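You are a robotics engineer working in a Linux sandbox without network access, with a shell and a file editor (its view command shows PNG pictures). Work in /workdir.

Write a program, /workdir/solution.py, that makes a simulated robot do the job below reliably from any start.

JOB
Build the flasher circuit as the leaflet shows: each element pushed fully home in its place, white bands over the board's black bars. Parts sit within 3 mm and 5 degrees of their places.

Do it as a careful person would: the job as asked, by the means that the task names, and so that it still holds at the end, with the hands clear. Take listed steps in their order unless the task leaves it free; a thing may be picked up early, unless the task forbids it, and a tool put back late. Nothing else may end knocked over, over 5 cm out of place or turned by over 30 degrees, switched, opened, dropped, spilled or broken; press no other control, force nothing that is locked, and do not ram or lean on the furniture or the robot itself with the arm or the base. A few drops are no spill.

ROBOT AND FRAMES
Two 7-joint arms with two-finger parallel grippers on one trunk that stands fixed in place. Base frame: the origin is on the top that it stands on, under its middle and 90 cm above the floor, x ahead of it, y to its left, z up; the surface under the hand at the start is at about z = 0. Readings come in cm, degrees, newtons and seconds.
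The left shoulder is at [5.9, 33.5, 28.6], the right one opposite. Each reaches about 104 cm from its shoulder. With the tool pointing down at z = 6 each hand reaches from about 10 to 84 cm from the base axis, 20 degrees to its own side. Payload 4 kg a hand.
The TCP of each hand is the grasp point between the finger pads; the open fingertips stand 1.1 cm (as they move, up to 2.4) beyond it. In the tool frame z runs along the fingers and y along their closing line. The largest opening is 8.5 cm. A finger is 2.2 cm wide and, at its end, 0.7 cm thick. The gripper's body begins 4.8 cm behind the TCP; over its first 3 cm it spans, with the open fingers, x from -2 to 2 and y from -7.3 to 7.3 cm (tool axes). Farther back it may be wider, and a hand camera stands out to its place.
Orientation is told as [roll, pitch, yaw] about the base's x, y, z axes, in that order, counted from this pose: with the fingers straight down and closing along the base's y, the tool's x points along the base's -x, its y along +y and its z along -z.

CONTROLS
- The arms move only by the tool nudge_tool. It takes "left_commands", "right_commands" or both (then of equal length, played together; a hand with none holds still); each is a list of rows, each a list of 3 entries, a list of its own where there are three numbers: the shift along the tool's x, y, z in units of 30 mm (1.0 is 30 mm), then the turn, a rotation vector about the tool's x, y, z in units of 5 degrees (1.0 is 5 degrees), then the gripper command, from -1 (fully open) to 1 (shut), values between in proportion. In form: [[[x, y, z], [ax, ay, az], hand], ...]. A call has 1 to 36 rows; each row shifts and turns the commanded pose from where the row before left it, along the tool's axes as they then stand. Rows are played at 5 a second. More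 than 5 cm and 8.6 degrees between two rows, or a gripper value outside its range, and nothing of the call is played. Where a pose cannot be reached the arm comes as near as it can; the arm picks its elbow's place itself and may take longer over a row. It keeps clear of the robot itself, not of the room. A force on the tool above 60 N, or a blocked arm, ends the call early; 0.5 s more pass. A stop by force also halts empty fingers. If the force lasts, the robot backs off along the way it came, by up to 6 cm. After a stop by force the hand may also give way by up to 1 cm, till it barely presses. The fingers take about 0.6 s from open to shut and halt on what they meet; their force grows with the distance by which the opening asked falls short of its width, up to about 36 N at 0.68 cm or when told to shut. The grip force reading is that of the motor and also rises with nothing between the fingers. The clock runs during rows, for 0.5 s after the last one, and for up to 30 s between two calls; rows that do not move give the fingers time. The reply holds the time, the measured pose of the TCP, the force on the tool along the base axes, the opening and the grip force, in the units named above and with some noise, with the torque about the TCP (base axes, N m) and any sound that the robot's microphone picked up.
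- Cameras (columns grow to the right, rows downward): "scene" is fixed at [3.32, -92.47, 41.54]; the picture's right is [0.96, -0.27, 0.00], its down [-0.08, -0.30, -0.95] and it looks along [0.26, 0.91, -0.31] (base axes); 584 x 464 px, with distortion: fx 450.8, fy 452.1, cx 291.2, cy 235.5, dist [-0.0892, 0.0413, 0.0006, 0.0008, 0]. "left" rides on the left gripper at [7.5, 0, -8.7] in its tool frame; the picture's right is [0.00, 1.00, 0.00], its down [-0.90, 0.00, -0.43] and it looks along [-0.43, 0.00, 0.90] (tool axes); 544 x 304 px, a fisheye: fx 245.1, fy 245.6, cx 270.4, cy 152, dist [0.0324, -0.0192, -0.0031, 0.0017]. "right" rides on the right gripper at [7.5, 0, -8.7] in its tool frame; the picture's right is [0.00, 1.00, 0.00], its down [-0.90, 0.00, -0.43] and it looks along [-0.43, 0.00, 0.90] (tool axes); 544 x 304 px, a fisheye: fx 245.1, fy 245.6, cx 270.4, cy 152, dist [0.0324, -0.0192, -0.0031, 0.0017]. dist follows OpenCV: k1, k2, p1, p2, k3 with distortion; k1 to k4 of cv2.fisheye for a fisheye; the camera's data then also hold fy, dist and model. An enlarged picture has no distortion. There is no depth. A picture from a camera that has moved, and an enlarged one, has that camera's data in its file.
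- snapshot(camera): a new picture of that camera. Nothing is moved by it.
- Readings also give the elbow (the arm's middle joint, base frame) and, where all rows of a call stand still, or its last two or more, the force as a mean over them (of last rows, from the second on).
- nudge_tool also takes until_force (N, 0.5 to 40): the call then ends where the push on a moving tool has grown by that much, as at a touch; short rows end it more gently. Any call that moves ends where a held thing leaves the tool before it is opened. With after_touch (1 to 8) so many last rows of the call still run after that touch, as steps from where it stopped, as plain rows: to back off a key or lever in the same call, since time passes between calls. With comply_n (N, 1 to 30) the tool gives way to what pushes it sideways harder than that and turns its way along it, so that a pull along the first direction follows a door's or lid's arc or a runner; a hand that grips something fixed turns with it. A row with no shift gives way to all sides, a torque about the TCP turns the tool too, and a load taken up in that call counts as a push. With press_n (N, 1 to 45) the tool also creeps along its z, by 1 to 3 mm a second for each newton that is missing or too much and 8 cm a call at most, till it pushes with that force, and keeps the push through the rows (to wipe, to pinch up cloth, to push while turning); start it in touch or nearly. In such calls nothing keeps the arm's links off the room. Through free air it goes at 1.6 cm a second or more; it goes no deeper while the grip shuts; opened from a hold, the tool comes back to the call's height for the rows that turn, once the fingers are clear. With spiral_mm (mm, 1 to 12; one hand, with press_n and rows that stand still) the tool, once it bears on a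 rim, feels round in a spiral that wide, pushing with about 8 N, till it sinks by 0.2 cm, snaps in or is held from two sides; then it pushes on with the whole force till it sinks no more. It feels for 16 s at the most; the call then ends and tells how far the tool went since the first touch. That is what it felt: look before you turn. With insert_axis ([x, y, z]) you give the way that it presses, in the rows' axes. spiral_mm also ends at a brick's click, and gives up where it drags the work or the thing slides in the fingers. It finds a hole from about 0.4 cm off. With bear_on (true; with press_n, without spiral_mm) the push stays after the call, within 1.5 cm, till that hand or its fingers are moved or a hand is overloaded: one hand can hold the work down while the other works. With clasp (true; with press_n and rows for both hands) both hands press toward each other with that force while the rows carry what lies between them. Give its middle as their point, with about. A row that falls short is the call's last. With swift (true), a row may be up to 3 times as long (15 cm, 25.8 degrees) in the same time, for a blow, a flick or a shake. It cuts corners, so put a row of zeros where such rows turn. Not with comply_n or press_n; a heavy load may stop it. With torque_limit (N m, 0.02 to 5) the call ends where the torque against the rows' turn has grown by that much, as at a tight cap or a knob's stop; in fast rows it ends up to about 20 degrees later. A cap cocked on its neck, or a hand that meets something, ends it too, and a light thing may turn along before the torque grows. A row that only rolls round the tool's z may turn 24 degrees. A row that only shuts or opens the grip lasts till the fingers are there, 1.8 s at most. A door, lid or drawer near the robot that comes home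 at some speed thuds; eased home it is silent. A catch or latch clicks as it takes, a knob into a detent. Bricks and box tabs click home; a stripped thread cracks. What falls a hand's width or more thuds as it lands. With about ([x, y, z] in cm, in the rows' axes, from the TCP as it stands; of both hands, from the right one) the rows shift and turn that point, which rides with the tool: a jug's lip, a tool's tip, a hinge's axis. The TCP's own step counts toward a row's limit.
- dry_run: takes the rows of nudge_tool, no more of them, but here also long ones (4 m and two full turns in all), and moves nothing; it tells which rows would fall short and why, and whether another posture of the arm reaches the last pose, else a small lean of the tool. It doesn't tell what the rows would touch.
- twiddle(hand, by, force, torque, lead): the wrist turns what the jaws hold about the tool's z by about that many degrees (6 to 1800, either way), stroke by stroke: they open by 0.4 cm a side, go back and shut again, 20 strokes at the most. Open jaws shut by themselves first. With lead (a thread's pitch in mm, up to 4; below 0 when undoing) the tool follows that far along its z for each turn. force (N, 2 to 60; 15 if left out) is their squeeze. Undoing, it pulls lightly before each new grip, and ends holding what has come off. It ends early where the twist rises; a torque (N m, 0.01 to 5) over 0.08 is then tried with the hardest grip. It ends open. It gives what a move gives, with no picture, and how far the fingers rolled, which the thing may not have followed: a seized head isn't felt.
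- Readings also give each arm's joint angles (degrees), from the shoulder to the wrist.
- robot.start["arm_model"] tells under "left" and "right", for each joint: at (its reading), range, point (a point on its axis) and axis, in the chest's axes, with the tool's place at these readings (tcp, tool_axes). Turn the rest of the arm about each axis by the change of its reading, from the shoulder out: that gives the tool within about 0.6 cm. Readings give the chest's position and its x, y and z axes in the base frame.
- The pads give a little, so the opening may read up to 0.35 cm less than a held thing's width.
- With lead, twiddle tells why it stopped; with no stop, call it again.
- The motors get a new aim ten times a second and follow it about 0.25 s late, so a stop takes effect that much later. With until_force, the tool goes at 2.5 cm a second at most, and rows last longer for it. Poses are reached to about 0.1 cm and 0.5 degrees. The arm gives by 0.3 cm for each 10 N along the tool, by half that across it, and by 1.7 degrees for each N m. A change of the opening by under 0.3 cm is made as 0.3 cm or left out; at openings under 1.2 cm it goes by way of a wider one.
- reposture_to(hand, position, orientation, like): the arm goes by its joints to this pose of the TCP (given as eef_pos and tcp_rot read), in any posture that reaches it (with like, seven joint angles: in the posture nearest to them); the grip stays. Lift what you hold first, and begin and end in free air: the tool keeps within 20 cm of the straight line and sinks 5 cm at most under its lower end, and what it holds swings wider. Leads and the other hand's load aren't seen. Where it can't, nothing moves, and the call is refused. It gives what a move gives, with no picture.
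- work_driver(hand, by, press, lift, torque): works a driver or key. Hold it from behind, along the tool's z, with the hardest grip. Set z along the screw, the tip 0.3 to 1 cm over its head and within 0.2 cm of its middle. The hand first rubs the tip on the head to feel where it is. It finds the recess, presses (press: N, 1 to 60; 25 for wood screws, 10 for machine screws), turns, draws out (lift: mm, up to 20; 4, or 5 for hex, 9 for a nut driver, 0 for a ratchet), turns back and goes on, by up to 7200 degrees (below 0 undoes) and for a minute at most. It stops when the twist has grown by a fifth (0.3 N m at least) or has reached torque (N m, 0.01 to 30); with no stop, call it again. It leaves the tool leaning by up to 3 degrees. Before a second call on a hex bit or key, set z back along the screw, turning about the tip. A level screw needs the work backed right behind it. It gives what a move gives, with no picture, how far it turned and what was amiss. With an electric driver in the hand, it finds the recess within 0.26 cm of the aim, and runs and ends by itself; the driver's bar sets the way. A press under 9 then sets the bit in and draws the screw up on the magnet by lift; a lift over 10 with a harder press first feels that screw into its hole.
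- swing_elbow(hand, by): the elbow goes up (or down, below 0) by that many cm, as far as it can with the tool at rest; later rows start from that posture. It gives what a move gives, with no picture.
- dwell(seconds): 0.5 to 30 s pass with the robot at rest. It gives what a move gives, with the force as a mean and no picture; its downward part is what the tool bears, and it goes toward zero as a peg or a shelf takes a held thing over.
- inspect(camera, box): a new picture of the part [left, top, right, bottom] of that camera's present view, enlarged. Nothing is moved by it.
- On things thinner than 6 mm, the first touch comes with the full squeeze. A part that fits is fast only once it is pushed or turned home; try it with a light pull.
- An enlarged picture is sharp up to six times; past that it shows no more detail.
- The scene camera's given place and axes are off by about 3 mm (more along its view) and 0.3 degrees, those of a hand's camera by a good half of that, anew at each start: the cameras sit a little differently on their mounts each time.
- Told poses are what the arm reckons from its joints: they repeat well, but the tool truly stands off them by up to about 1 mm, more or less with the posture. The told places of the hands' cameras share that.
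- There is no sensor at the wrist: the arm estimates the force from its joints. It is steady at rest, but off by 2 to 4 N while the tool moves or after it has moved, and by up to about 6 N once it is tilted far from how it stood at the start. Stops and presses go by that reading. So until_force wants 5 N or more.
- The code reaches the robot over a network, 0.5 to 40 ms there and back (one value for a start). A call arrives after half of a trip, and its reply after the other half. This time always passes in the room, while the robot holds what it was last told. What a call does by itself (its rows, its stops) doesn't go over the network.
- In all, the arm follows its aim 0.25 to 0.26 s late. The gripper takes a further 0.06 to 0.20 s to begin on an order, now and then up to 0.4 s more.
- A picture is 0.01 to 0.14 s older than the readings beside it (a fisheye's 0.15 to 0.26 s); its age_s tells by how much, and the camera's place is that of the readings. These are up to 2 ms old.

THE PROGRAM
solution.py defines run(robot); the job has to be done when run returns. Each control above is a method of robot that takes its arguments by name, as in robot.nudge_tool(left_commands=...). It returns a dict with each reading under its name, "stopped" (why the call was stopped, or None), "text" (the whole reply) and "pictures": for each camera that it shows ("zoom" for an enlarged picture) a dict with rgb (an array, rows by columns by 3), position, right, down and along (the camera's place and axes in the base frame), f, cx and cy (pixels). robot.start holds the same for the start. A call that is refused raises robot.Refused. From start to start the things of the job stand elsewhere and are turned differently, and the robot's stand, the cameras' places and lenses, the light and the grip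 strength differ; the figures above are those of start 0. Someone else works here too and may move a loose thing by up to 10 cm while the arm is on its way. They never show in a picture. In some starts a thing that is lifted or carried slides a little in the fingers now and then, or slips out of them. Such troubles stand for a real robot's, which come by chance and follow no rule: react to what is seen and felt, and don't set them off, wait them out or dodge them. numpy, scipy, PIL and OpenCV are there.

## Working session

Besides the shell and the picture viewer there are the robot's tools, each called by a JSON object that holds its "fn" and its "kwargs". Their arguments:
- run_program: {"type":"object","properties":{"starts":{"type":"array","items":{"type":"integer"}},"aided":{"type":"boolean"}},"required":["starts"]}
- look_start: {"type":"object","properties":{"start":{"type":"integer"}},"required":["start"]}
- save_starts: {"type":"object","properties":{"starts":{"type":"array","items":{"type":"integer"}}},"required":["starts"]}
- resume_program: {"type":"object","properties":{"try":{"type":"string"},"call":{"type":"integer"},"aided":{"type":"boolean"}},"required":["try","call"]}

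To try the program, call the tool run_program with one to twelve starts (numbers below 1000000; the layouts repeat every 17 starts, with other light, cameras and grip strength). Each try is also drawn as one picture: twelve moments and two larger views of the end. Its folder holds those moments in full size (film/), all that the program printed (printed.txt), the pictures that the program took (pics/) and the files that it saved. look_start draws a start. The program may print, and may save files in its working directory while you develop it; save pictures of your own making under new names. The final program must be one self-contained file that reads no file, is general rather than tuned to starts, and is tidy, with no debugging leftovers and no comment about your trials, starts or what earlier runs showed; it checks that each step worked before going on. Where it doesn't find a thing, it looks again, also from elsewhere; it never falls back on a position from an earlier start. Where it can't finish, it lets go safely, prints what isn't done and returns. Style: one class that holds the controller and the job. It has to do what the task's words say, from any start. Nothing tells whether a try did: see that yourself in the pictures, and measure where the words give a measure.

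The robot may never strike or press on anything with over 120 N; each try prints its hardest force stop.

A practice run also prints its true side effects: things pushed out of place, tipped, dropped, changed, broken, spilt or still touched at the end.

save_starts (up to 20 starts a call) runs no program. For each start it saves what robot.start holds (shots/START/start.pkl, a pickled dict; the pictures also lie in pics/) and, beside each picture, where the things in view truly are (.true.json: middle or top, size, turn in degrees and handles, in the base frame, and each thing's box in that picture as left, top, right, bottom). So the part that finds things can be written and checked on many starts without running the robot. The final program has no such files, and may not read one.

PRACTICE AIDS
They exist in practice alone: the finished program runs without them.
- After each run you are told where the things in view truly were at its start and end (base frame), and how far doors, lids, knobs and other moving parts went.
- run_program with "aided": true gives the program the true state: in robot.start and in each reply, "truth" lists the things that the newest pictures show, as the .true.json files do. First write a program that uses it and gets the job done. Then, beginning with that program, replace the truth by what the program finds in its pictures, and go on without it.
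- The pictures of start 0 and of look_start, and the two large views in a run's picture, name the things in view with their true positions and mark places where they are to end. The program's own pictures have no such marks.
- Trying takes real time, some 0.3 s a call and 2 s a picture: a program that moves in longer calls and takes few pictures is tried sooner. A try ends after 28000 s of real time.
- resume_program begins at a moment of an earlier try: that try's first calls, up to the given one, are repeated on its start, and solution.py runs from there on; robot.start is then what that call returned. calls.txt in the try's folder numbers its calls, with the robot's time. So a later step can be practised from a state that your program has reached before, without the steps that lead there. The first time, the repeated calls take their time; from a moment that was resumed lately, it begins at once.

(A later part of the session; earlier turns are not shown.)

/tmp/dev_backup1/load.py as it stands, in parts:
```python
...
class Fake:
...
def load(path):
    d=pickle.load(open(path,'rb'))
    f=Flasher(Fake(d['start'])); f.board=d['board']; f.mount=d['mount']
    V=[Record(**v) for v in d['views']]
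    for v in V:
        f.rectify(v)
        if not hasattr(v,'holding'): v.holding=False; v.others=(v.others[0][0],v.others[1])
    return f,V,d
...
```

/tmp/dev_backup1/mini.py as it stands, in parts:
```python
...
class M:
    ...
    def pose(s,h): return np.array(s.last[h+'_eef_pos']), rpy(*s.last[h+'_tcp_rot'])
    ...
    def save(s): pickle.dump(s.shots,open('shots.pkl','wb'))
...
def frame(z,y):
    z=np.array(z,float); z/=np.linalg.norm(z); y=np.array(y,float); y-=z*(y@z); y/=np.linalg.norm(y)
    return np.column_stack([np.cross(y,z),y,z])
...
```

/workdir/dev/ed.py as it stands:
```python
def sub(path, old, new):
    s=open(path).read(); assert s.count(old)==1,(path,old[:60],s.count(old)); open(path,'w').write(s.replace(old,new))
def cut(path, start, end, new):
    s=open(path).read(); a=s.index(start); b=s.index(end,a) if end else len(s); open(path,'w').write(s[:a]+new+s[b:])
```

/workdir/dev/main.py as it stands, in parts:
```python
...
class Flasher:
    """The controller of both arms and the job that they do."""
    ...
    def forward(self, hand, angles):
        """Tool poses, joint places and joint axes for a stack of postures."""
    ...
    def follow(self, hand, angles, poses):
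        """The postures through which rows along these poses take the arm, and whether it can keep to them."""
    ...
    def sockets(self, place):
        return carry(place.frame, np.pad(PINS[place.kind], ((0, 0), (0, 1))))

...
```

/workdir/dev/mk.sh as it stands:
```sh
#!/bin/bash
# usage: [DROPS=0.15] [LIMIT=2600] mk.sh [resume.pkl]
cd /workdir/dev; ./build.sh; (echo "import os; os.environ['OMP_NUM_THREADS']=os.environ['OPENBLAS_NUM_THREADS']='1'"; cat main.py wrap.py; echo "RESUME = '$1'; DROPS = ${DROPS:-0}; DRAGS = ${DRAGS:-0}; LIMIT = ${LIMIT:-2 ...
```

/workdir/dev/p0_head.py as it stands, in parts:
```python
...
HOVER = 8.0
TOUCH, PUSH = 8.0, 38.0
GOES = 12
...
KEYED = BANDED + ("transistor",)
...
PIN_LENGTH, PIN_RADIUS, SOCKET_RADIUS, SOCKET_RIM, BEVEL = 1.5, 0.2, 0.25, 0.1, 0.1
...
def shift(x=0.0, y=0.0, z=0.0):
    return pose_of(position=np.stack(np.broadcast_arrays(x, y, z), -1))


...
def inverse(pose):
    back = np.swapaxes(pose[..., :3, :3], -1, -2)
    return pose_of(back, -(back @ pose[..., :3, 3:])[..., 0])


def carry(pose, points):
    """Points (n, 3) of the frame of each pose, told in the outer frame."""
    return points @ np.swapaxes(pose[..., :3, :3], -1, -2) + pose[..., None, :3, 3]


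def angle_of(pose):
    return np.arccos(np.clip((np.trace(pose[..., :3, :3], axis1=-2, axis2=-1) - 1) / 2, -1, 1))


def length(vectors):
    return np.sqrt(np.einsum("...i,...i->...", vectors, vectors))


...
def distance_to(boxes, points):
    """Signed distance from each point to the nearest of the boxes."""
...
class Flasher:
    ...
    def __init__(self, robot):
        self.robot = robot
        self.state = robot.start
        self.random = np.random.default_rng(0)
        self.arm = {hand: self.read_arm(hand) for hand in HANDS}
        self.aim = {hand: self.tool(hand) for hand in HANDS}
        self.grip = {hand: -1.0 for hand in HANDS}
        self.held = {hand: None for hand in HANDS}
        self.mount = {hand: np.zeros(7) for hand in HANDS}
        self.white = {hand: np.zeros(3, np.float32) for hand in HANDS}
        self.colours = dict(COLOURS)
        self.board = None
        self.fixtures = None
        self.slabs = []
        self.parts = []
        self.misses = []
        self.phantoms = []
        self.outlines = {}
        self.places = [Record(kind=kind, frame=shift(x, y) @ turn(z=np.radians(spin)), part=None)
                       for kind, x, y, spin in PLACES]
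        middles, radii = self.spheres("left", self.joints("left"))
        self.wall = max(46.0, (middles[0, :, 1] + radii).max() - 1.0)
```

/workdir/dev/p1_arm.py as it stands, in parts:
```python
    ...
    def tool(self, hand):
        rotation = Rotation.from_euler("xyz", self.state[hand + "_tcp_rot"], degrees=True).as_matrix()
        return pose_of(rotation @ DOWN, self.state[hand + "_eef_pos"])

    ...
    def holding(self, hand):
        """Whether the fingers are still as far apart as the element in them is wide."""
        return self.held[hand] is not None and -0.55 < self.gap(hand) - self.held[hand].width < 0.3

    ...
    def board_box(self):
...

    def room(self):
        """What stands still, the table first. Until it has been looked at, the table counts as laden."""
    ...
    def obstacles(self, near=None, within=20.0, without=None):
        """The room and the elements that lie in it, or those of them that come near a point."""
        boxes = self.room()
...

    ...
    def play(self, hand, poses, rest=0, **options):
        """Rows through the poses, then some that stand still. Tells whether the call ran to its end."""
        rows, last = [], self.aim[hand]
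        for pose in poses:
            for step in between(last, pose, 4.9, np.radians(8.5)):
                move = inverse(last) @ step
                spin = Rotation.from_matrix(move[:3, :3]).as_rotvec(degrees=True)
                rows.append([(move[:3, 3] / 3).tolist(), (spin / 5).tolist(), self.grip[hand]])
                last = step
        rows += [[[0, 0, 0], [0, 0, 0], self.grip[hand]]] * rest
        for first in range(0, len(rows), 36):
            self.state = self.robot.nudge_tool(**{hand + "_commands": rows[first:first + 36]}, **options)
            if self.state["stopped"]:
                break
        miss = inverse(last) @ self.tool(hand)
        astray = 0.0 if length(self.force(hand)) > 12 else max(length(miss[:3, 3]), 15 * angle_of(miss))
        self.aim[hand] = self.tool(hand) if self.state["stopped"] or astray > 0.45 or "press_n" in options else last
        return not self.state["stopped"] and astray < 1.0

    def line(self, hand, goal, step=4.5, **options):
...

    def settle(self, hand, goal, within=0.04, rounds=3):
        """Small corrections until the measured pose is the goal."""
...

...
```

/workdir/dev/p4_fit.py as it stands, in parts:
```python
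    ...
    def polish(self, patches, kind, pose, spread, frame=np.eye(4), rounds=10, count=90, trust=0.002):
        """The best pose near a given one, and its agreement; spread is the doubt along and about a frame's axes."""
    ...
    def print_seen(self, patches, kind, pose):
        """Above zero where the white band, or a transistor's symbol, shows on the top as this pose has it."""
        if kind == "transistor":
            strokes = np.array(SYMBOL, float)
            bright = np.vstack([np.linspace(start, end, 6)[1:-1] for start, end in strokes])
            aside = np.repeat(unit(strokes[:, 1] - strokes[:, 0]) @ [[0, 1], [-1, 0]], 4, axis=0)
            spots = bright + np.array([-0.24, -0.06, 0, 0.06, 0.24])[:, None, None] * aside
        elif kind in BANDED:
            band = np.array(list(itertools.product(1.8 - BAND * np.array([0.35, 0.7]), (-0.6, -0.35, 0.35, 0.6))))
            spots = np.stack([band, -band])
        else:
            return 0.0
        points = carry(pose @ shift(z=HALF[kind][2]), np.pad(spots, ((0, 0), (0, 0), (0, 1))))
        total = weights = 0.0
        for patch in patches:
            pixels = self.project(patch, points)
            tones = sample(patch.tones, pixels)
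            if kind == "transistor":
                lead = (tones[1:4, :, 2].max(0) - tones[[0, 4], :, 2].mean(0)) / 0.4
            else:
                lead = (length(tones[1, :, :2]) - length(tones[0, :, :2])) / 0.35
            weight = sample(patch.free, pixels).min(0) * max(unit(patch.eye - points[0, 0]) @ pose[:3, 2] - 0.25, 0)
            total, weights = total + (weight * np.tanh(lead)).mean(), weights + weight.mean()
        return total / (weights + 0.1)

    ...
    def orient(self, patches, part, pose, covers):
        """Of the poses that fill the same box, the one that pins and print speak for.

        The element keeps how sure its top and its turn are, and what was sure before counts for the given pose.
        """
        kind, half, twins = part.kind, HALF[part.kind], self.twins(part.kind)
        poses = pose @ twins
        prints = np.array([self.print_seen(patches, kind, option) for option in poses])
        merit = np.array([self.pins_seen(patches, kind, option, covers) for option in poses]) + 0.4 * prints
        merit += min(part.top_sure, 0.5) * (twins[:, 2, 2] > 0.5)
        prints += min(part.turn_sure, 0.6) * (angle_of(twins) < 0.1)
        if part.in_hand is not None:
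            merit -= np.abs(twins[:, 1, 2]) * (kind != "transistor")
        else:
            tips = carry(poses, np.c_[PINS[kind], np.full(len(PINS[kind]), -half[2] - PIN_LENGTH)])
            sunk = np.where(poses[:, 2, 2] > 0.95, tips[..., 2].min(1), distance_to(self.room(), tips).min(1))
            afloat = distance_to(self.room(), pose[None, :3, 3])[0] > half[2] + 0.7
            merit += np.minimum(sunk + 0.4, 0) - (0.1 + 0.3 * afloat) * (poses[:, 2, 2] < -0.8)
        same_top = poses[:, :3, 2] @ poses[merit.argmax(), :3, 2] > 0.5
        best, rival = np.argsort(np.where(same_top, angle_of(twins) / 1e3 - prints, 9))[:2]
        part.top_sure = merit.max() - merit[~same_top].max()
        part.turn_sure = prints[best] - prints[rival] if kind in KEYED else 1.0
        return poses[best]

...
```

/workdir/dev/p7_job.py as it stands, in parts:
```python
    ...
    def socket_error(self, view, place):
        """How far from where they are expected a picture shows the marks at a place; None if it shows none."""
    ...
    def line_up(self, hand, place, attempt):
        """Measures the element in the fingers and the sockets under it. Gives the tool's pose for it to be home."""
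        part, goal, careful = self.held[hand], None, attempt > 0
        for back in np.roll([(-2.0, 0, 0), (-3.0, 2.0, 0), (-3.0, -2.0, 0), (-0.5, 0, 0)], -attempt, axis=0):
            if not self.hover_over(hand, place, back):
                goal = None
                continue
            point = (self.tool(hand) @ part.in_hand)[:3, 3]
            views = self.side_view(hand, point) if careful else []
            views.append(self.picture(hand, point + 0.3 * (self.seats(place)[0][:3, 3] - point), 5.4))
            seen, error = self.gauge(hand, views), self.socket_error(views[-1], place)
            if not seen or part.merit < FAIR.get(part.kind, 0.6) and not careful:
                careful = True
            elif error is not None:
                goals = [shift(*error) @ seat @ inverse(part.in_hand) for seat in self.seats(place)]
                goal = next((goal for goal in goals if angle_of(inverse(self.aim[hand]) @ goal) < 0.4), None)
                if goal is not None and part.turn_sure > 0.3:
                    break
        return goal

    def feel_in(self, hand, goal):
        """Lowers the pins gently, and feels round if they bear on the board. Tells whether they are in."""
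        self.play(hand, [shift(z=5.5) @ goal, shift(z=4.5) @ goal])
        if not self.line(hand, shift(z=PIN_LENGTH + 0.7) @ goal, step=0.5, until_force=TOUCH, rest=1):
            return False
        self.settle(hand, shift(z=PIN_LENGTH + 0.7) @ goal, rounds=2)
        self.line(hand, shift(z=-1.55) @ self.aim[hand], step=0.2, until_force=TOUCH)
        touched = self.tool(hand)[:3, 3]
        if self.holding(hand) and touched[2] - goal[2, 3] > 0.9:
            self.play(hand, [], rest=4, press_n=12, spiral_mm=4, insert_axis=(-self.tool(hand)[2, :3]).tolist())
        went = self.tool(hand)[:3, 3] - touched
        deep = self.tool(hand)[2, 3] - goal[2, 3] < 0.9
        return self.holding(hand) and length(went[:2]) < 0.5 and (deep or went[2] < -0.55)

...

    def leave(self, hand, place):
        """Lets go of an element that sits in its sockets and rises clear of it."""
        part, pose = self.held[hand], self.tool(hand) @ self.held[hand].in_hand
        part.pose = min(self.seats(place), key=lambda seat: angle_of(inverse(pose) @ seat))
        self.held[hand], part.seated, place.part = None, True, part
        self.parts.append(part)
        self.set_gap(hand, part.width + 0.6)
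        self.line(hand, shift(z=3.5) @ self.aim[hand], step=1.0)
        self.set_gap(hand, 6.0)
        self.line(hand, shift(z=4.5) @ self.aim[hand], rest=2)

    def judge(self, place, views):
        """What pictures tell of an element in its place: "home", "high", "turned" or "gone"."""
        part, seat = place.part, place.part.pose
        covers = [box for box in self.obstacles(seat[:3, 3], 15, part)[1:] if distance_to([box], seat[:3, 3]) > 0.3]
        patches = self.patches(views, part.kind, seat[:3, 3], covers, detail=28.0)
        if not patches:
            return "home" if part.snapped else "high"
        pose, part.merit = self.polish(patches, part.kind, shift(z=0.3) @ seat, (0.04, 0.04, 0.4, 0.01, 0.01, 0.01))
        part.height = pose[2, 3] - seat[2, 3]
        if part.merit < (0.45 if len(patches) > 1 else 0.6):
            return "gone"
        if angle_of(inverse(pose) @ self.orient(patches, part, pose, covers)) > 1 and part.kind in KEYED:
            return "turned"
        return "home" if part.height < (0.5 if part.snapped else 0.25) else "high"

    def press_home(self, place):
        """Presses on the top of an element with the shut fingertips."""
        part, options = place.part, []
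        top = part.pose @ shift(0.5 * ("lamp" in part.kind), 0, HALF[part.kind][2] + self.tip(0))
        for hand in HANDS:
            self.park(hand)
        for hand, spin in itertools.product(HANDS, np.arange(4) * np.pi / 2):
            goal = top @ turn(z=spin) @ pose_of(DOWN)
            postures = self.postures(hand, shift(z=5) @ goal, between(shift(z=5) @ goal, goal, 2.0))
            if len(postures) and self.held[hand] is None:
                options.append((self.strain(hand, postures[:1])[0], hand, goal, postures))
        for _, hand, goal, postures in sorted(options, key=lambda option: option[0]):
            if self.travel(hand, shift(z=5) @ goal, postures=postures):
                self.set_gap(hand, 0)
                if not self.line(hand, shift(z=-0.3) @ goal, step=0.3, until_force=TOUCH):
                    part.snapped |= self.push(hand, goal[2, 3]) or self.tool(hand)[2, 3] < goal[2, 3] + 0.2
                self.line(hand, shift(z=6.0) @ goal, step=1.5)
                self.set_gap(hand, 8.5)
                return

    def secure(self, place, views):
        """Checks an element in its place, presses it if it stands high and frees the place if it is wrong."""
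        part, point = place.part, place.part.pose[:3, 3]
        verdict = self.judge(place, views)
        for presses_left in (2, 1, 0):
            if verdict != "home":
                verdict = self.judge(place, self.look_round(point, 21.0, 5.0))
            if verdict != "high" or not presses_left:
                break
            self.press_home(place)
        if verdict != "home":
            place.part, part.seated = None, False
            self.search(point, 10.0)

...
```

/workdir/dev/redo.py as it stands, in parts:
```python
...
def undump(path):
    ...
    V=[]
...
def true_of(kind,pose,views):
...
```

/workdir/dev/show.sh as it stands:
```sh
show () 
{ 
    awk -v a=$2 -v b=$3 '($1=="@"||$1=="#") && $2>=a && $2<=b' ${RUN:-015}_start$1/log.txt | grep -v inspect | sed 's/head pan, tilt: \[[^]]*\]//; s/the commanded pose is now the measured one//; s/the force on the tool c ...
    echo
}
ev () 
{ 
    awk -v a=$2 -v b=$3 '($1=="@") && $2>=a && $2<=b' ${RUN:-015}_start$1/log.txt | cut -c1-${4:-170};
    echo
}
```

```bash
cd /workdir/dev; cat > e1.py <<'E'
from ed import *
sub('p4_fit.py','''        """Above zero where the white band, or a transistor's symbol, shows on the top as this pose has it."""''',
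'''        """Above zero where the white band or a transistor's symbol shows as this pose has it, below where not."""''')
sub('p4_fit.py','''(weight * np.tanh(lead)).mean()''','''(weight * (np.tanh(lead) - 0.4)).mean()''')
sub('p4_fit.py','''covers) for option in poses]) + 0.4 * prints''','''covers) for option in poses]) + 0.8 * prints''')
sub('p4_fit.py','''            sunk = np.where(poses[:, 2, 2] > 0.95, tips[..., 2].min(1), distance_to(self.room(), tips).min(1))
''','''            sockets = carry(self.board, np.vstack([self.sockets(place) for place in self.places]))
            astray = (length(tips[..., None, :2] - sockets[:, :2]).min(-1) > 0.5).any(1)
            holed = (poses[:, 2, 2] > 0.95) & ~(astray & (distance_to([self.board_box()], tips).min(1) < 0))
            sunk = np.where(holed, tips[..., 2].min(1), distance_to(self.room(), tips).min(1))
''')
sub('p0_head.py','''        self.board = None
''','''        self.snaps = 0
        self.board = None
''')
sub('p0_head.py','''TOUCH, PUSH = 8.0, 38.0''','''TOUCH, EASE, PUSHES = 8.0, 12.0, (33.0, 44.0)''')
sub('p1_arm.py','''            if self.state["stopped"]:
                break
        miss''','''            self.snaps += "snap" in self.state["text"]
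            if self.state["stopped"]:
                break
        miss''')
cut('p7_job.py','    def feel_in(','    def leave(','''    def press(self, hand, force, **options):
        """Presses straight down with a force for a moment."""
        self.play(hand, [], rest=6, press_n=force, insert_axis=(-self.tool(hand)[2, :3]).tolist(), **options)

    def feel_in(self, hand, goal):
        """Lowers the pins gently, and feels round if they bear on the board. Tells whether they are in."""
        self.play(hand, [shift(z=5.5) @ goal, shift(z=4.5) @ goal])
        if not self.line(hand, shift(z=PIN_LENGTH + 0.7) @ goal, step=0.5, until_force=TOUCH, rest=1):
            return False
        self.settle(hand, shift(z=PIN_LENGTH + 0.7) @ goal, rounds=2)
        self.line(hand, shift(z=-1.55) @ self.aim[hand], step=0.2, until_force=TOUCH)
        touched = self.tool(hand)[:3, 3]
        for feeling in ({}, {"spiral_mm": 4}):
            if self.holding(hand) and self.tool(hand)[2, 3] - goal[2, 3] > 0.85:
                self.press(hand, EASE, **feeling)
        went = self.tool(hand)[:3, 3] - touched
        deep = self.tool(hand)[2, 3] - goal[2, 3] < 0.9
        return self.holding(hand) and length(went[:2]) < 0.5 and (deep or went[2] < -0.55)

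    def push(self, hand, snaps):
        """Pushes an element home, harder if it hasn't snapped since an earlier count. Tells whether it has."""
        for force in PUSHES:
            self.press(hand, force)
            if self.snaps > snaps:
                break
        return self.snaps > snaps

    def plug_in(self, hand, place):
        """Sets the pins into their sockets and pushes. Tells whether the element went in."""
        for attempt in range(3):
            goal, snaps = self.line_up(hand, place, attempt), self.snaps
            if goal is None or not self.holding(hand):
                return False
            if self.feel_in(hand, goal):
                self.held[hand].snapped, self.held[hand].pressed = self.push(hand, snaps), False
                self.leave(hand, place)
                return True
            self.line(hand, shift(z=goal[2, 3] + 5.5 - self.aim[hand][2, 3]) @ self.aim[hand], step=1.5)
        return False

''')
sub('p7_job.py','''self.held[hand], None, attempt > 0''','''self.held[hand], None, attempt > 0 or place.tricky''')
sub('p0_head.py','''np.radians(spin)), part=None)''','''np.radians(spin)), part=None, tricky=False)''')
cut('p7_job.py','    def judge(','    def press_home(','''    def judge(self, place, views):
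        """What pictures tell of an element in its place: "home", "high", "turned" or "gone"."""
        part, seat = place.part, place.part.pose
        errors = [error for error in (self.socket_error(view, place) for view in views) if error is not None]
        seat = shift(*np.median(errors, 0)) @ seat if errors else seat
        covers = [box for box in self.obstacles(seat[:3, 3], 15, part)[1:] if distance_to([box], seat[:3, 3]) > 0.3]
        patches = self.patches(views, part.kind, seat[:3, 3], covers, detail=28.0)
        if not patches:
            return "home" if part.snapped else "high"
        doubt = 0.04 if len(patches) < 2 else 0.1
        pose, part.merit = self.polish(patches, part.kind, shift(z=0.3) @ seat, (doubt, doubt, 0.4, 0.01, 0.01, 0.01))
        part.height = pose[2, 3] - seat[2, 3]
        if part.merit < (0.45 if len(patches) > 1 else 0.6):
            return "gone"
        if angle_of(inverse(pose) @ self.orient(patches, part, pose, covers)) > 1 and part.kind in KEYED:
            return "turned"
        allowed = 0.4 if part.pressed or len(patches) < 2 else 0.15
        return "home" if part.snapped and part.height < allowed else "high"

''')
sub('p7_job.py','''                    part.snapped |= self.push(hand, goal[2, 3]) or self.tool(hand)[2, 3] < goal[2, 3] + 0.2
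''','''                    part.snapped, part.pressed = self.push(hand, self.snaps - part.snapped), True
''')
sub('p7_job.py','''            place.part, part.seated = None, False
''','''            place.part, place.tricky, part.seated = None, True, False
''')
E
python e1.py; ./build.sh
cat > t26.py <<'E'
from redo import *
import sys,collections
R=collections.defaultdict(list)
for path in sorted(glob.glob(sys.argv[1])):
    f,V,d=undump(path)
    n=int(path[-8:-4])
    places=[f.places[d['place']]]
    if len(V)>1 and all(p.part for p in f.places): places=[p for p in f.places if p.frame[1,3]*places[0].frame[1,3]>0] if abs(V[0].f)<1e9 and V[0].eye[2]>23 else places
    for pl in places:
        p=pl.part; p.pressed=False; p.height=9
        v=f.judge(pl,V); e,c=true_of(p.kind,p.pose,V)
        if e is None: continue
        th=e['centre'][2]-c[2]-0.05*('lamp' in p.kind)
        R[p.kind,len(V)>1].append(p.height-th)
        if abs(p.height-th)>(0.14 if len(V)>1 else 0.35): print(path[8:],len(V),p.kind,v,'h %.2f true %.2f m %.2f'%(p.height,th,p.merit))
for k,v in sorted(R.items()): print(k,len(v),np.percentile(v,[0,5,50,95,100]).round(2))
E
(OMP_NUM_THREADS=1 python t26.py '../runs/015_start[35]*/judge_*' > /tmp/r1.txt 2>&1 & OMP_NUM_THREADS=1 python t26.py '../runs/015_start6*/judge_*' >/tmp/r2.txt 2>&1; wait); tail -n 60 /tmp/r[12].txt
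```

```text
==> /tmp/r1.txt <==
015_start38/judge_0493.pkl 1 green lamp home h -0.28 true 0.10 m 0.99
015_start38/judge_0886.pkl 3 yellow resistor high h 0.21 true 0.00 m 1.00
015_start38/judge_0886.pkl 3 green lamp high h 0.31 true 0.10 m 0.98
015_start51/judge_0211.pkl 1 capacitor turned h -0.30 true 0.70 m 0.85
015_start51/judge_0944.pkl 3 diode high h 0.17 true 0.00 m 0.86
015_start52/judge_0897.pkl 3 fuse high h 0.18 true 0.00 m 1.03
015_start52/judge_0904.pkl 3 capacitor high h 0.26 true 0.10 m 0.99
015_start52/judge_0904.pkl 3 yellow resistor high h 0.27 true 0.00 m 1.00
015_start52/judge_0904.pkl 3 blue resistor high h 0.17 true 0.00 m 1.03
015_start52/judge_0904.pkl 3 blue resistor high h 0.23 true 0.00 m 1.00
015_start52/judge_0904.pkl 3 green lamp high h 0.22 true -0.00 m 1.06
015_start52/judge_0904.pkl 3 link home h 0.15 true 0.00 m 0.75
015_start52/judge_0904.pkl 3 link high h 0.19 true 0.00 m 0.75
015_start52/judge_0911.pkl 3 transistor home h 0.14 true 0.00 m 1.10
015_start52/judge_0911.pkl 3 yellow resistor high h 0.25 true 0.00 m 0.96
015_start52/judge_0911.pkl 3 red lamp home h 0.14 true -0.00 m 1.00
015_start52/judge_0911.pkl 3 diode high h 0.17 true 0.00 m 0.97
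015_start52/judge_0911.pkl 3 fuse high h 0.17 true 0.00 m 1.04
015_start56/judge_0121.pkl 1 transistor turned h -0.21 true 1.40 m 0.82
015_start56/judge_0776.pkl 3 switch home h -0.14 true 0.00 m 0.64
015_start56/judge_0918.pkl 3 transistor turned h -0.16 true 1.40 m 0.72
015_start56/judge_0918.pkl 3 switch home h -0.15 true 0.00 m 0.67
015_start57/judge_0968.pkl 3 diode high h 0.17 true 0.00 m 0.97
015_start58/judge_0865.pkl 3 capacitor high h 0.22 true 0.00 m 0.97
015_start58/judge_0865.pkl 3 yellow resistor high h 0.20 true 0.00 m 1.02
015_start58/judge_0865.pkl 3 blue resistor high h 0.15 true 0.00 m 1.00
015_start58/judge_0865.pkl 3 green lamp high h 0.16 true -0.00 m 1.02
015_start58/judge_0865.pkl 3 link high h 0.18 true 0.00 m 0.75
('blue resistor', False) 14 [-0.18 -0.07  0.08  0.17  0.25]
('blue resistor', True) 16 [-0.05 -0.03  0.03  0.18  0.23]
('capacitor', False) 14 [-1.   -0.37  0.1   0.15  0.16]
('capacitor', True) 18 [0.   0.02 0.07 0.17 0.22]
('diode', False) 7 [-0.01 -0.    0.16  0.24  0.24]
('diode', True) 10 [-0.06 -0.06  0.06  0.17  0.17]
('fuse', False) 7 [-0.08 -0.07 -0.01  0.17  0.18]
('fuse', True) 12 [-0.03 -0.03  0.02  0.17  0.18]
('green lamp', False) 7 [-0.38 -0.36 -0.    0.19  0.19]
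('green lamp', True) 8 [0.03 0.04 0.07 0.21 0.22]
('link', False) 21 [-0.09 -0.05  0.03  0.1   0.12]
('link', True) 25 [-0.09 -0.06  0.05  0.17  0.19]
('red lamp', False) 7 [-0.15 -0.09  0.17  0.27  0.28]
('red lamp', True) 8 [-0.01  0.    0.07  0.14  0.14]
('switch', False) 7 [-0.22 -0.2  -0.11 -0.03 -0.02]
('switch', True) 11 [-0.15 -0.14 -0.06  0.07  0.1 ]
('transistor', False) 14 [-1.61 -0.71 -0.08  0.07  0.09]
('transistor', True) 21 [-1.56 -0.09  0.01  0.1   0.14]
('yellow resistor', False) 14 [-0.07  0.    0.06  0.18  0.22]
('yellow resistor', True) 21 [-0.    0.01  0.1   0.25  0.27]

==> /tmp/r2.txt <==
015_start60/judge_0962.pkl 3 capacitor high h 0.20 true 0.00 m 0.91
015_start60/judge_0962.pkl 3 yellow resistor high h 0.21 true 0.00 m 1.00
015_start63/judge_0821.pkl 3 capacitor high h 0.18 true 0.00 m 1.00
015_start63/judge_0821.pkl 3 yellow resistor home h 0.14 true 0.00 m 1.03
015_start63/judge_0827.pkl 3 yellow resistor home h 0.15 true 0.00 m 0.98
015_start64/judge_0973.pkl 3 yellow resistor high h 0.22 true 0.00 m 0.98
015_start64/judge_0973.pkl 3 green lamp home h 0.15 true -0.00 m 0.98
015_start65/judge_0942.pkl 3 yellow resistor high h 0.17 true 0.00 m 1.02
015_start65/judge_0942.pkl 3 green lamp home h 0.14 true -0.00 m 1.04
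015_start65/judge_0942.pkl 3 link high h 0.18 true 0.00 m 0.65
015_start65/judge_0948.pkl 3 yellow resistor high h 0.19 true 0.00 m 0.99
015_start65/judge_0948.pkl 3 fuse high h 0.17 true 0.00 m 0.99
015_start66/judge_0861.pkl 3 capacitor high h 0.17 true 0.00 m 0.95
015_start66/judge_0861.pkl 3 yellow resistor high h 0.20 true 0.00 m 0.99
015_start66/judge_0861.pkl 3 green lamp high h 0.16 true -0.00 m 0.97
015_start66/judge_0868.pkl 3 yellow resistor high h 0.16 true 0.00 m 0.96
015_start66/judge_0868.pkl 3 diode high h 0.21 true 0.00 m 0.93
('blue resistor', False) 10 [-0.1  -0.07  0.05  0.13  0.15]
('blue resistor', True) 10 [0.01 0.02 0.08 0.12 0.12]
('capacitor', False) 10 [-0.01 -0.01  0.11  0.19  0.21]
('capacitor', True) 10 [-0.    0.01  0.12  0.19  0.2 ]
('diode', False) 5 [0.1  0.11 0.18 0.24 0.25]
('diode', True) 5 [0.03 0.04 0.1  0.19 0.21]
('fuse', False) 5 [-0.11 -0.08  0.11  0.21  0.23]
('fuse', True) 5 [0.02 0.02 0.04 0.16 0.17]
('green lamp', False) 5 [-0.03 -0.03  0.07  0.1   0.11]
('green lamp', True) 5 [0.12 0.12 0.14 0.16 0.16]
('link', False) 15 [-0.07 -0.06  0.03  0.13  0.15]
('link', True) 15 [-0.01  0.02  0.06  0.13  0.18]
('red lamp', False) 5 [-0.04 -0.03  0.09  0.24  0.26]
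('red lamp', True) 5 [0.01 0.03 0.11 0.13 0.13]
('switch', False) 5 [-0.14 -0.14 -0.1  -0.07 -0.07]
('switch', True) 6 [-0.07 -0.07 -0.02  0.07  0.07]
('transistor', False) 10 [-0.21 -0.21 -0.11  0.06  0.08]
('transistor', True) 10 [-0.03 -0.03  0.04  0.11  0.11]
('yellow resistor', False) 10 [0.05 0.05 0.09 0.17 0.17]
('yellow resistor', True) 10 [0.07 0.09 0.17 0.22 0.22]
```

```bash
cd /workdir/dev; cat > e2.py <<'E'
from ed import *
sub('p7_job.py','''        doubt = 0.04 if len(patches) < 2 else 0.1
        pose, part.merit = self.polish(patches, part.kind, shift(z=0.3) @ seat, (doubt, doubt, 0.4, 0.01, 0.01, 0.01))''',
'''        pose, part.merit = self.polish(patches, part.kind, shift(z=0.3) @ seat, (0.04, 0.04, 0.4, 0.01, 0.01, 0.01))''')
sub('p7_job.py','''len(patches) < 2 else 0.15''','''len(patches) < 2 else 0.22''')
E
python e2.py; LIMIT=720 ./mk.sh
cat > t27.py <<'E'
from redo import *
import sys
R=[]
for run in sorted(glob.glob('../runs/015_*')):
    f=Flasher(Fake(pickle.load(open(run+'/start.pkl','rb'))))
    F=open(run+'/plays.pkl','rb')
    while True:
        try: n,hand,q0,a0,poses,q1=pickle.load(F)
        except EOFError: break
        if len(poses)<3: continue
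        tr,fine=f.follow(hand,q0,poses); tr=np.vstack([q0,tr[0]]); arm=f.arm[hand]
        spare=np.minimum(tr-arm.low,arm.high-tr).min(0)
        e=length(f.forward(hand,tr[-1])[1][0,3]-f.forward(hand,q1)[1][0,3])
        R.append((e,np.abs(tr[-1]-q1).max(),*spare,np.abs(tr[:,5]).min(),np.abs(tr[:,1]).min(),len(poses),int(run.split('start')[1]),n,fine[0]))
R=np.array(R); np.save('/tmp/plays.npy',R); print(np.degrees(arm.low),np.degrees(arm.high))
print(len(R),np.percentile(R[:,0],[50,75,90,95,99,100]))
E
OMP_NUM_THREADS=1 python t27.py
```

```text
[-175. -126. -175.    2. -175. -117. -175.] [175. 126. 175. 145. 175. 117. 175.]
4075 [ 0.18  0.29  0.43  0.58  1.16 16.57]
```

{"fn": "run_program", "kwargs": {"starts": [51,52,38], "aided": true}}

```text
start 51: the program ran to its end; ended at 724 s after 448 calls; force stops 0; side effects: none; picture: runs/016_start51/film.png
truly, at the start (base frame, cm): plug-in transistor middle [42.3, 24.6, 2.0], turned -122.0 degrees; plug-in transistor middle [58.7, -33.3, 2.0], turned 161.0 degrees; plug-in capacitor middle [18.4, 28.4, 0.9], turned -51.0 degrees; plug-in capacitor middle [39.0, -36.5, 0.9], turned -82.0 degrees; yellow resistor middle [16.9, 7.2, 0.9], turned -44.0 degrees; yellow resistor middle [48.1, -37.6, 0.9], turned -136.0 degrees; blue resistor middle [54.8, 23.0, 0.9], turned 91.0 degrees; blue resistor middle [17.9, -12.7, 0.9], turned 60.0 degrees; red lamp module middle [16.5, -5.3, 0.9], turned 171.0 degrees; green lamp module middle [16.1, -21.2, 0.9], turned -131.0 degrees; bridging plug middle [24.0, -34.1, 2.2], turned 131.0 degrees; bridging plug middle [49.4, -8.0, 0.9], turned -38.0 degrees; bridging plug middle [9.6, 15.7, 0.9], turned 46.0 degrees; plug-in fuse middle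 [36.6, 28.3, 0.9], turned -96.0 degrees; plug-in diode middle [51.4, -26.2, 0.9], turned -79.0 degrees; plug-in switch middle [28.5, 30.7, 0.9], turned 22.0 degrees
truly, at the end (base frame, cm): plug-in transistor middle [29.7, 1.5, 3.0], turned -90.0 degrees; plug-in transistor middle [29.7, -18.7, 3.0], turned -90.0 degrees; plug-in capacitor middle [33.9, -3.6, 3.0], turned -90.0 degrees; plug-in capacitor middle [33.9, -15.6, 3.0], turned 90.0 degrees; yellow resistor middle [36.7, -19.6, 3.0], turned 0.0 degrees; yellow resistor middle [36.7, 0.6, 3.0], turned -180.0 degrees; blue resistor middle [41.1, -11.8, 3.0], turned 0.0 degrees; blue resistor middle [41.1, -7.4, 3.0], turned -180.0 degrees; red lamp module middle [16.5, -5.3, 0.9], turned 171.0 degrees; green lamp module middle [16.1, -21.2, 0.9], turned -131.0 degrees; bridging plug middle [24.0, -34.1, 2.2], turned 131.0 degrees; bridging plug middle [49.4, -8.0, 0.9], turned -38.0 degrees; bridging plug middle [9.6, 15.7, 0.9], turned 46.0 degrees; plug-in fuse middle [36.6, 28.3, 0.9], turned -96.0 degrees; plug-in diode middle [51.4, -26.2, 0.9], turned -79.0 degrees; plug-in switch middle [28.5, 30.7, 0.9], turned 22.0 degrees
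d), s.aim[hand], s.robot.n; r = super().play(hand, poses, rest, **o)
                                                            ~~~~~~~~~~~~^^^^^^^^^^^^^^^^^^^^^^^^
  File "solution.py", line 398, in play
    self.state = self.robot.nudge_tool(**{hand + "_commands": rows[first:first + 36]}, **options)
                 ~~~~~~~~~~~~~~~~~~~~~^^^^^^^^^^^^^^^^^^^^^^^^^^^^^^^^^^^^^^^^^^^^^^^^^^^^^^^^^^^
  File "solution.py", line 1992, in call
    if r.get('time', 0) > LIMIT: raise RuntimeError('time limit')
                                 ^^^^^^^^^^^^^^^^^^^^^^^^^^^^^^^^
RuntimeError: time limit

start 52: the program ran to its end; ended at 721 s after 423 calls; force stops 0; side effects: none; picture: runs/016_start52/film.png
truly, at the start (base frame, cm): plug-in transistor middle [57.7, 22.1, 2.0], turned -31.0 degrees; plug-in transistor middle [46.0, -33.4, 2.5], turned 4.0 degrees; plug-in capacitor middle [28.4, 31.7, 0.9], turned -154.0 degrees; plug-in capacitor middle [49.0, -19.3, 0.9], turned 104.0 degrees; yellow resistor middle [49.9, -7.9, 0.9], turned -52.0 degrees; yellow resistor middle [57.2, -36.6, 0.9], turned -165.0 degrees; blue resistor middle [15.6, -2.5, 0.9], turned -106.0 degrees; blue resistor middle [19.7, -9.7, 0.9], turned -2.0 degrees; red lamp module middle [14.4, 24.9, 0.9], turned 100.0 degrees; green lamp module middle [11.0, -14.7, 0.9], turned -52.0 degrees; bridging plug middle [20.7, -21.6, 0.9], turned -107.0 degrees; bridging plug middle [39.8, -33.9, 2.2], turned 4.0 degrees; bridging plug middle [15.4, 3.7, 0.9], turned 28.0 degrees; plug-in fuse middle [48.7, 27.7, 0.9], turned -89.0 degrees; plug-in diode middle [11.5, -22.4, 0.9], turned -84.0 degrees; plug-in switch middle [48.9, 0.9, 0.9], turned -6.0 degrees
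truly, at the end (base frame, cm): plug-in transistor middle [29.7, -18.7, 3.0], turned -90.0 degrees; plug-in transistor middle [29.7, 1.5, 3.0], turned -90.0 degrees; plug-in capacitor middle [33.9, -15.6, 3.0], turned 90.0 degrees; plug-in capacitor middle [33.9, -3.6, 3.0], turned -90.0 degrees; yellow resistor middle [36.7, -19.7, 3.0], turned 0.0 degrees; yellow resistor middle [36.7, 0.5, 3.0], turned 0.0 degrees; blue resistor middle [41.1, -11.8, 3.0], turned 0.0 degrees; blue resistor middle [41.1, -7.4, 3.0], turned 180.0 degrees; red lamp module middle [14.4, 24.9, 0.9], turned 100.0 degrees; green lamp module middle [41.1, -19.7, 3.3], turned 180.0 degrees; bridging plug middle [20.7, -21.6, 0.9], turned -107.0 degrees; bridging plug middle [39.8, -33.9, 2.2], turned 4.0 degrees; bridging plug middle [15.4, 3.7, 0.9], turned 28.0 degrees; plug-in fuse middle [48.7, 27.7, 0.9], turned -89.0 degrees; plug-in diode middle [11.5, -22.4, 0.9], turned -84.0 degrees; plug-in switch middle [48.9, 0.9, 0.9], turned -6.0 degrees
d), s.aim[hand], s.robot.n; r = super().play(hand, poses, rest, **o)
                                                            ~~~~~~~~~~~~^^^^^^^^^^^^^^^^^^^^^^^^
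  File "solution.py", line 398, in play
    self.state = self.robot.nudge_tool(**{hand + "_commands": rows[first:first + 36]}, **options)
                 ~~~~~~~~~~~~~~~~~~~~~^^^^^^^^^^^^^^^^^^^^^^^^^^^^^^^^^^^^^^^^^^^^^^^^^^^^^^^^^^^
  File "solution.py", line 1992, in call
    if r.get('time', 0) > LIMIT: raise RuntimeError('time limit')
                                 ^^^^^^^^^^^^^^^^^^^^^^^^^^^^^^^^
RuntimeError: time limit

start 38: the program ran to its end; ended at 720 s after 427 calls; force stops 0; side effects: flasher green9 is still touched; picture: runs/016_start38/film.png
truly, at the start (base frame, cm): plug-in transistor middle [20.8, 26.3, 2.0], turned 176.0 degrees; plug-in transistor middle [59.7, -36.8, 2.0], turned -93.0 degrees; plug-in capacitor middle [35.2, 29.0, 0.9], turned -42.0 degrees; plug-in capacitor middle [18.7, -24.9, 0.9], turned -105.0 degrees; yellow resistor middle [60.3, 22.4, 0.9], turned 152.0 degrees; yellow resistor middle [31.2, -36.6, 0.9], turned 82.0 degrees; blue resistor middle [13.1, 4.9, 0.9], turned 108.0 degrees; blue resistor middle [50.1, -21.1, 0.9], turned -148.0 degrees; red lamp module middle [18.2, -11.6, 0.9], turned -74.0 degrees; green lamp module middle [5.7, -19.7, 0.9], turned -33.0 degrees; bridging plug middle [38.0, -36.6, 0.9], turned -1.0 degrees; bridging plug middle [11.3, -10.9, 0.9], turned 101.0 degrees; bridging plug middle [17.6, 12.8, 0.9], turned -17.0 degrees; plug-in fuse middle [53.1, 25.2, 0.9], turned 31.0 degrees; plug-in diode middle [21.6, -30.8, 0.9], turned -168.0 degrees; plug-in switch middle [50.3, 1.5, 0.9], turned 121.0 degrees
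truly, at the end (base frame, cm): plug-in transistor middle [29.6, 1.4, 3.0], turned -90.0 degrees; plug-in transistor middle [29.7, -18.8, 3.0], turned -90.0 degrees; plug-in capacitor middle [33.8, -3.6, 3.0], turned -90.0 degrees; plug-in capacitor middle [33.9, -15.6, 3.0], turned 90.0 degrees; yellow resistor middle [36.7, -19.7, 3.0], turned 0.0 degrees; yellow resistor middle [36.6, 0.5, 3.0], turned -180.0 degrees; blue resistor middle [41.1, -11.8, 3.0], turned 0.0 degrees; blue resistor middle [41.1, -7.4, 3.0], turned -180.0 degrees; red lamp module middle [18.2, -11.6, 0.9], turned -74.0 degrees; green lamp module middle [5.7, -19.7, 8.9], turned -32.0 degrees; bridging plug middle [38.0, -36.6, 0.9], turned -1.0 degrees; bridging plug middle [11.3, -10.9, 0.9], turned 101.0 degrees; bridging plug middle [17.6, 12.8, 0.9], turned -17.0 degrees; plug-in fuse middle [53.1, 25.2, 0.9], turned 31.0 degrees; plug-in diode middle [21.6, -30.8, 0.9], turned -168.0 degrees; plug-in switch middle [50.3, 1.5, 0.9], turned 121.0 degrees
d), s.aim[hand], s.robot.n; r = super().play(hand, poses, rest, **o)
                                                            ~~~~~~~~~~~~^^^^^^^^^^^^^^^^^^^^^^^^
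  File "solution.py", line 398, in play
    self.state = self.robot.nudge_tool(**{hand + "_commands": rows[first:first + 36]}, **options)
                 ~~~~~~~~~~~~~~~~~~~~~^^^^^^^^^^^^^^^^^^^^^^^^^^^^^^^^^^^^^^^^^^^^^^^^^^^^^^^^^^^
  File "solution.py", line 1992, in call
    if r.get('time', 0) > LIMIT: raise RuntimeError('time limit')
                                 ^^^^^^^^^^^^^^^^^^^^^^^^^^^^^^^^
RuntimeError: time limit
```

```bash
cd /workdir/runs; export RUN=016; . ../dev/show.sh; grep -h -B4 -A3 "feel_in" 016_start51/log.txt | grep -v inspect | sed 's/head pan, tilt: \[[^]]*\]//; s/the commanded pose is now the measured one/CMD=MEAS/; s/the force on the tool changed by as much as was asked/FORCE/' | sed -E 's/\[ *-?[0-9]+( +-?[0-9]+){6}\]//' | cut -c1-230 | head -48; grep -h "feel_in\|plug_in\|judge" 016_*/log.txt | awk '{$1=$2=$3="";print}' | cut -c1-70 | paste - - - | cut -c1-150
```

```text
  # 113 nud l 2  t186.7 [29.96, 1.46, 8.03] [0.2, -1.0, -179.9] F [-0.1, 2.1, -1.0] gap 3.58  
  # 114 nud l 2  t187.6 [29.93, 1.5, 8.0] [-0.4, -1.1, -179.4] F [0.1, 1.4, -1.2] gap 3.58  
  # 115 nud l 8 {'until_force': 8.0} t189.8 [29.87, 1.48, 6.73] [-0.1, -1.0, -179.7] F [-1.5, 1.4, 4.9] gap 3.58  
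  # 116 nud l 6 {'press_n': 12.0} t191.5 [29.87, 1.47, 6.26] [-0.1, -1.0, -179.8] F [-2.2, 2.2, 11.1] gap 3.58  
@ 116 t192 feel_in True  h 0.43
  # 117 nud l 6 {'press_n': 33.0} t193.2 [29.87, 1.44, 5.69] [-0.2, -0.9, -179.8] F [-5.6, 5.9, 33.9] gap 3.58  heard: snap
  # 118 nud l 1  t195.0 [29.87, 1.45, 5.69] [-0.2, -0.8, -179.9] F [-0.3, 1.0, -0.5] gap 4.16  
  # 119 nud l 4  t196.3 [29.86, 1.51, 7.73] [-0.2, -0.8, -179.9] F [0.7, 2.0, 0.2] gap 4.16  
--
  # 140 nud r 2  t226.1 [29.72, -18.62, 7.98] [0.4, -0.1, 0.1] F [-2.4, 1.6, 0.6] gap 3.58  
  # 141 nud r 2  t227.0 [29.63, -18.63, 7.86] [0.4, 0.4, 0.1] F [-0.9, -0.2, 1.1] gap 3.58  
  # 142 nud r 8 {'until_force': 8.0} t229.1 [29.7, -18.62, 6.63] [-0.4, 0.2, 0.0] F [0.3, -2.6, 7.5] gap 3.58  
  # 143 nud r 6 {'press_n': 12.0} t230.8 [29.72, -18.64, 6.24] [-0.4, 0.2, 0.0] F [-3.5, -2.4, 11.9] gap 3.58  
@ 143 t231 feel_in True  h 0.51
  # 144 nud r 6 {'press_n': 33.0} t232.6 [29.68, -18.69, 5.66] [-0.2, -0.1, 0.0] F [-3.8, -2.5, 32.8] gap 3.58  heard: snap
  # 145 nud r 1  t234.4 [29.67, -18.69, 5.66] [-0.1, -0.1, 0.0] F [-1.3, 1.4, 1.0] gap 4.16  
  # 146 nud r 4  t235.7 [29.62, -18.6, 8.11] [-0.2, 0.3, 0.0] F [-1.1, 0.9, -1.9] gap 4.16  
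--
  # 179 nud l 2  t290.7 [33.87, -3.83, 8.03] [0.3, -0.8, -89.8] F [0.5, 0.8, 0.0] gap 1.73  
  # 180 nud l 2  t291.6 [33.88, -3.83, 8.01] [-0.2, -0.9, -89.8] F [0.4, 1.1, -0.7] gap 1.73  
  # 181 nud l 8 {'until_force': 8.0} t293.7 [33.9, -3.83, 6.75] [-0.3, -0.9, -89.8] F [-2.6, 2.3, 4.8] gap 1.73  
  # 182 nud l 6 {'press_n': 12.0} t295.5 [33.88, -3.82, 6.29] [-0.3, -0.9, -89.8] F [-3.0, 3.9, 11.9] gap 1.73  
@ 182 t296 feel_in True  h 0.50
  # 183 nud l 6 {'press_n': 33.0} t297.2 [33.94, -3.83, 5.77] [-0.4, -0.8, -89.7] F [-7.1, 7.4, 32.2] gap 1.66  heard: snap
  # 184 nud l 1  t298.5 [33.94, -3.82, 5.76] [-0.4, -0.9, -89.7] F [-0.9, 0.3, -0.8] gap 2.27  
  # 185 nud l 4  t299.8 [33.9, -3.79, 7.75] [-0.4, -0.9, -89.7] F [-0.7, 0.5, 0.0] gap 2.27  
--
  # 273 nud r 2  t436.2 [33.89, -15.7, 7.99] [0.0, -0.7, 89.8] F [-1.3, 0.5, -0.8] gap 1.73  
  # 274 nud r 8 {'until_force': 8.0} t437.9 [33.88, -15.71, 7.3] [0.0, -0.7, 89.8] F [-1.5, 1.6, 0.4] gap 1.73  stopped in row 6 (right hand): FORCE; the commanded pose now lies on the row's line, as far along as the tool got
  # 275 nud r 6 {'press_n': 12.0} t439.6 [33.84, -15.81, 6.67] [0.0, -0.5, 89.8] F [-2.5, -1.6, 6.0] gap 1.73  
  # 276 nud r 6 {'press_n': 12.0, 'spiral_mm': 4} t447.0 [34.02, -15.9, 6.49] [1.7, -1.3, 89.9] F [-2.0, 1.8, -0.6] gap 1.66  the right tool went since the first touch: [0.15, -0.09, -0.17] | stopped in row 6 (right hand): it sank
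@ 276 t447 feel_in True spiral h 0.75
  # 277 nud r 6 {'press_n': 33.0} t448.7 [34.0, -15.85, 6.0] [1.6, -1.1, 89.9] F [-6.5, -1.1, 33.3] gap 1.66  heard: snap
  # 278 nud r 1  t450.5 [33.99, -15.85, 6.0] [1.5, -1.0, 89.9] F [-0.1, 0.8, 0.9] gap 2.27  
  # 279 nud r 4  t451.8 [34.03, -15.97, 8.3] [1.6, -1.5, 89.9] F [-1.6, 1.8, -1.3] gap 2.27  
--
  # 311 nud l 2  t499.8 [36.59, 0.37, 8.22] [0.1, -0.5, -179.9] F [-0.2, 1.1, 0.5] gap 1.73  
  # 312 nud l 2  t500.8 [36.69, 0.54, 8.16] [-0.3, -1.1, -179.9] F [-0.1, 0.4, -0.2] gap 1.73  
  # 313 nud l 8 {'until_force': 8.0} t502.9 [36.7, 0.54, 6.83] [-0.4, -0.8, -179.9] F [1.7, 2.3, 4.2] gap 1.73  
  # 314 nud l 6 {'press_n': 12.0} t504.6 [36.7, 0.54, 6.55] [-0.4, -0.7, -179.8] F [-0.4, 3.4, 11.8] gap 1.73  
@ 314 t505 feel_in True  h 0.57
  # 315 nud l 6 {'press_n': 33.0} t506.3 [36.71, 0.47, 6.03] [-0.2, -0.6, -179.9] F [-4.5, 7.6, 32.4] gap 1.66  heard: snap
  # 316 nud l 1  t508.2 [36.7, 0.47, 6.03] [-0.2, -0.6, -179.9] F [-0.5, 1.9, 1.0] gap 2.27  
  # 317 nud l 4  t509.5 [36.66, 0.58, 7.96] [-0.2, -0.5, -179.9] F [-0.8, 1.9, 1.8] gap 2.27  
--
  # 353 nud r 2  t562.6 [36.69, -19.58, 8.25] [-0.1, -1.4, -179.9] F [-0.5, 0.1, 0.3] gap 1.66  
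  # 354 nud r 8 {'until_force': 8.0} t564.3 [36.59, -19.6, 7.63] [0.0, -1.5, -179.9] F [-1.3, 1.2, 1.2] gap 1.66  stopped in row 6 (right hand): FORCE; the commanded pose now lies on the row's line, as far along as the tool got
  # 355 nud r 6 {'press_n': 12.0} t566.0 [36.6, -19.59, 7.63] [0.0, -1.4, -179.9] F [-3.1, 0.4, 11.6] gap 1.66  
   feel_in True spiral h 0.48	   plug_in True False	   judge high m 1.24 h 0.48 turn 1.30 err [ 0.16 0.07 -0.6 ] tilt 0/2
   judge high m 1.15 h 0.51 turn 1.36 err [ 0.16 0.07 -0.6 ] tilt 0/2	   judge home m 1.18 h -0.07 turn 1.40 err [0.16 0.07 0. ] tilt 0/0	   feel_in T
   plug_in True True	   judge home m 0.92 h -0.01 turn 1.19 err [0.09 0.07 0. ] tilt 0/0	   feel_in True spiral h 0.56
   plug_in True True	   judge home m 0.95 h 0.12 turn 2.31 err [ 0.17 -0.03 0. ] tilt 0/0	   feel_in True h 0.44
   plug_in True True	   judge home m 0.95 h 0.04 turn 2.32 err [ 0.08 -0.03 0. ] tilt 0/0	   feel_in True h 0.79
   plug_in True True	   judge home m 0.95 h 0.09 turn 1.00 err [0.17 0.02 0. ] tilt 0/0	   feel_in True h 0.53
   plug_in True True	   judge home m 0.94 h 0.03 turn 1.00 err [0.09 0.02 0. ] tilt 0/0	   feel_in True spiral h 0.71
   plug_in True True	   judge home m 0.94 h 0.01 turn 1.00 err [ 0.07 -0.02 0. ] tilt 0/0	   feel_in True h 0.58
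   plug_in True True	   judge home m 0.94 h -0.04 turn 1.00 err [ 0.08 -0.02 0. ] tilt 0/1	   feel_in True h 0.43
   plug_in True True	   judge home m 0.99 h 0.02 turn 1.20 err [ 0. -0.03 0. ] tilt 0/0	   feel_in True h 0.51
   plug_in True True	   judge home m 1.28 h -0.15 turn 1.36 err [ 0.04 -0.03 0. ] tilt 0/0	   feel_in True h 0.50
   plug_in True True	   judge home m 0.78 h 0.12 turn 2.34 err [ 0.01 -0.02 0. ] tilt 0/0	   feel_in True spiral h 0.75
   plug_in True True	   judge home m 0.82 h 0.10 turn 2.33 err [ 0.04 -0.02 0. ] tilt 0/1	   feel_in True h 0.57
   plug_in True True	   judge home m 0.94 h 0.07 turn 1.00 err [0. 0.03 0. ] tilt 0/0	   feel_in True spiral h 0.67
   plug_in True True	   judge home m 0.94 h 0.05 turn 1.00 err [ 0.05 -0.07 0. ] tilt 0/0	   feel_in True spiral h 0.65
   plug_in True True	   judge home m 0.94 h 0.02 turn 1.00 err [ 0.02 -0.01 0. ] tilt 0/0	   feel_in True h 0.80
   plug_in True True	   judge home m 0.93 h 0.04 turn 1.00 err [ 0.03 -0.01 0. ] tilt 0/0	   feel_in True h 0.48
   plug_in True True	   judge home m 0.94 h 0.01 turn 1.21 err [ 0. -0.01 0. ] tilt 0/0	   feel_in True h 0.48
   plug_in True True	   judge home m 0.94 h 0.01 turn 1.17 err [-0.02 -0.01 0. ] tilt 0/0	   feel_in True spiral h 0.50
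   plug_in True False	   judge high m 1.01 h 0.67 turn 1.93 err [-0. -0.11 -0.4 ] tilt 0/3	   judge high m 0.98 h 0.48 turn 2.49 err [-0. -0.11 -0.4 ]
   judge home m 1.00 h 0.10 turn 2.36 err [-0. -0.01 0. ] tilt 0/0	   feel_in True h 0.57	   plug_in True True
   judge home m 0.81 h 0.06 turn 2.34 err [-0.02 -0.01 0. ] tilt 0/0	   feel_in True h 0.58	   plug_in True True
   judge home m 0.94 h 0.09 turn 1.00 err [0. 0.03 0. ] tilt 0/0	   feel_in True h 0.58	   plug_in True True
   judge home m 0.95 h 0.10 turn 1.00 err [-0.02 0.03 0. ] tilt 0/0	   feel_in True h 0.51	   plug_in True True
   judge home m 0.94 h 0.03 turn 1.00 err [-0.01 -0.02 0. ] tilt 0/0	   feel_in True h 0.59	   plug_in True True
   judge home m 0.93 h 0.05 turn 1.00 err [-0.01 -0.02 0. ] tilt 0/0	   feel_in True h 0.79	  
   2060, in plug_in	   place); s.say('plug_in', r, r and place.part.snapped); return r	   1825, in plug_in
```

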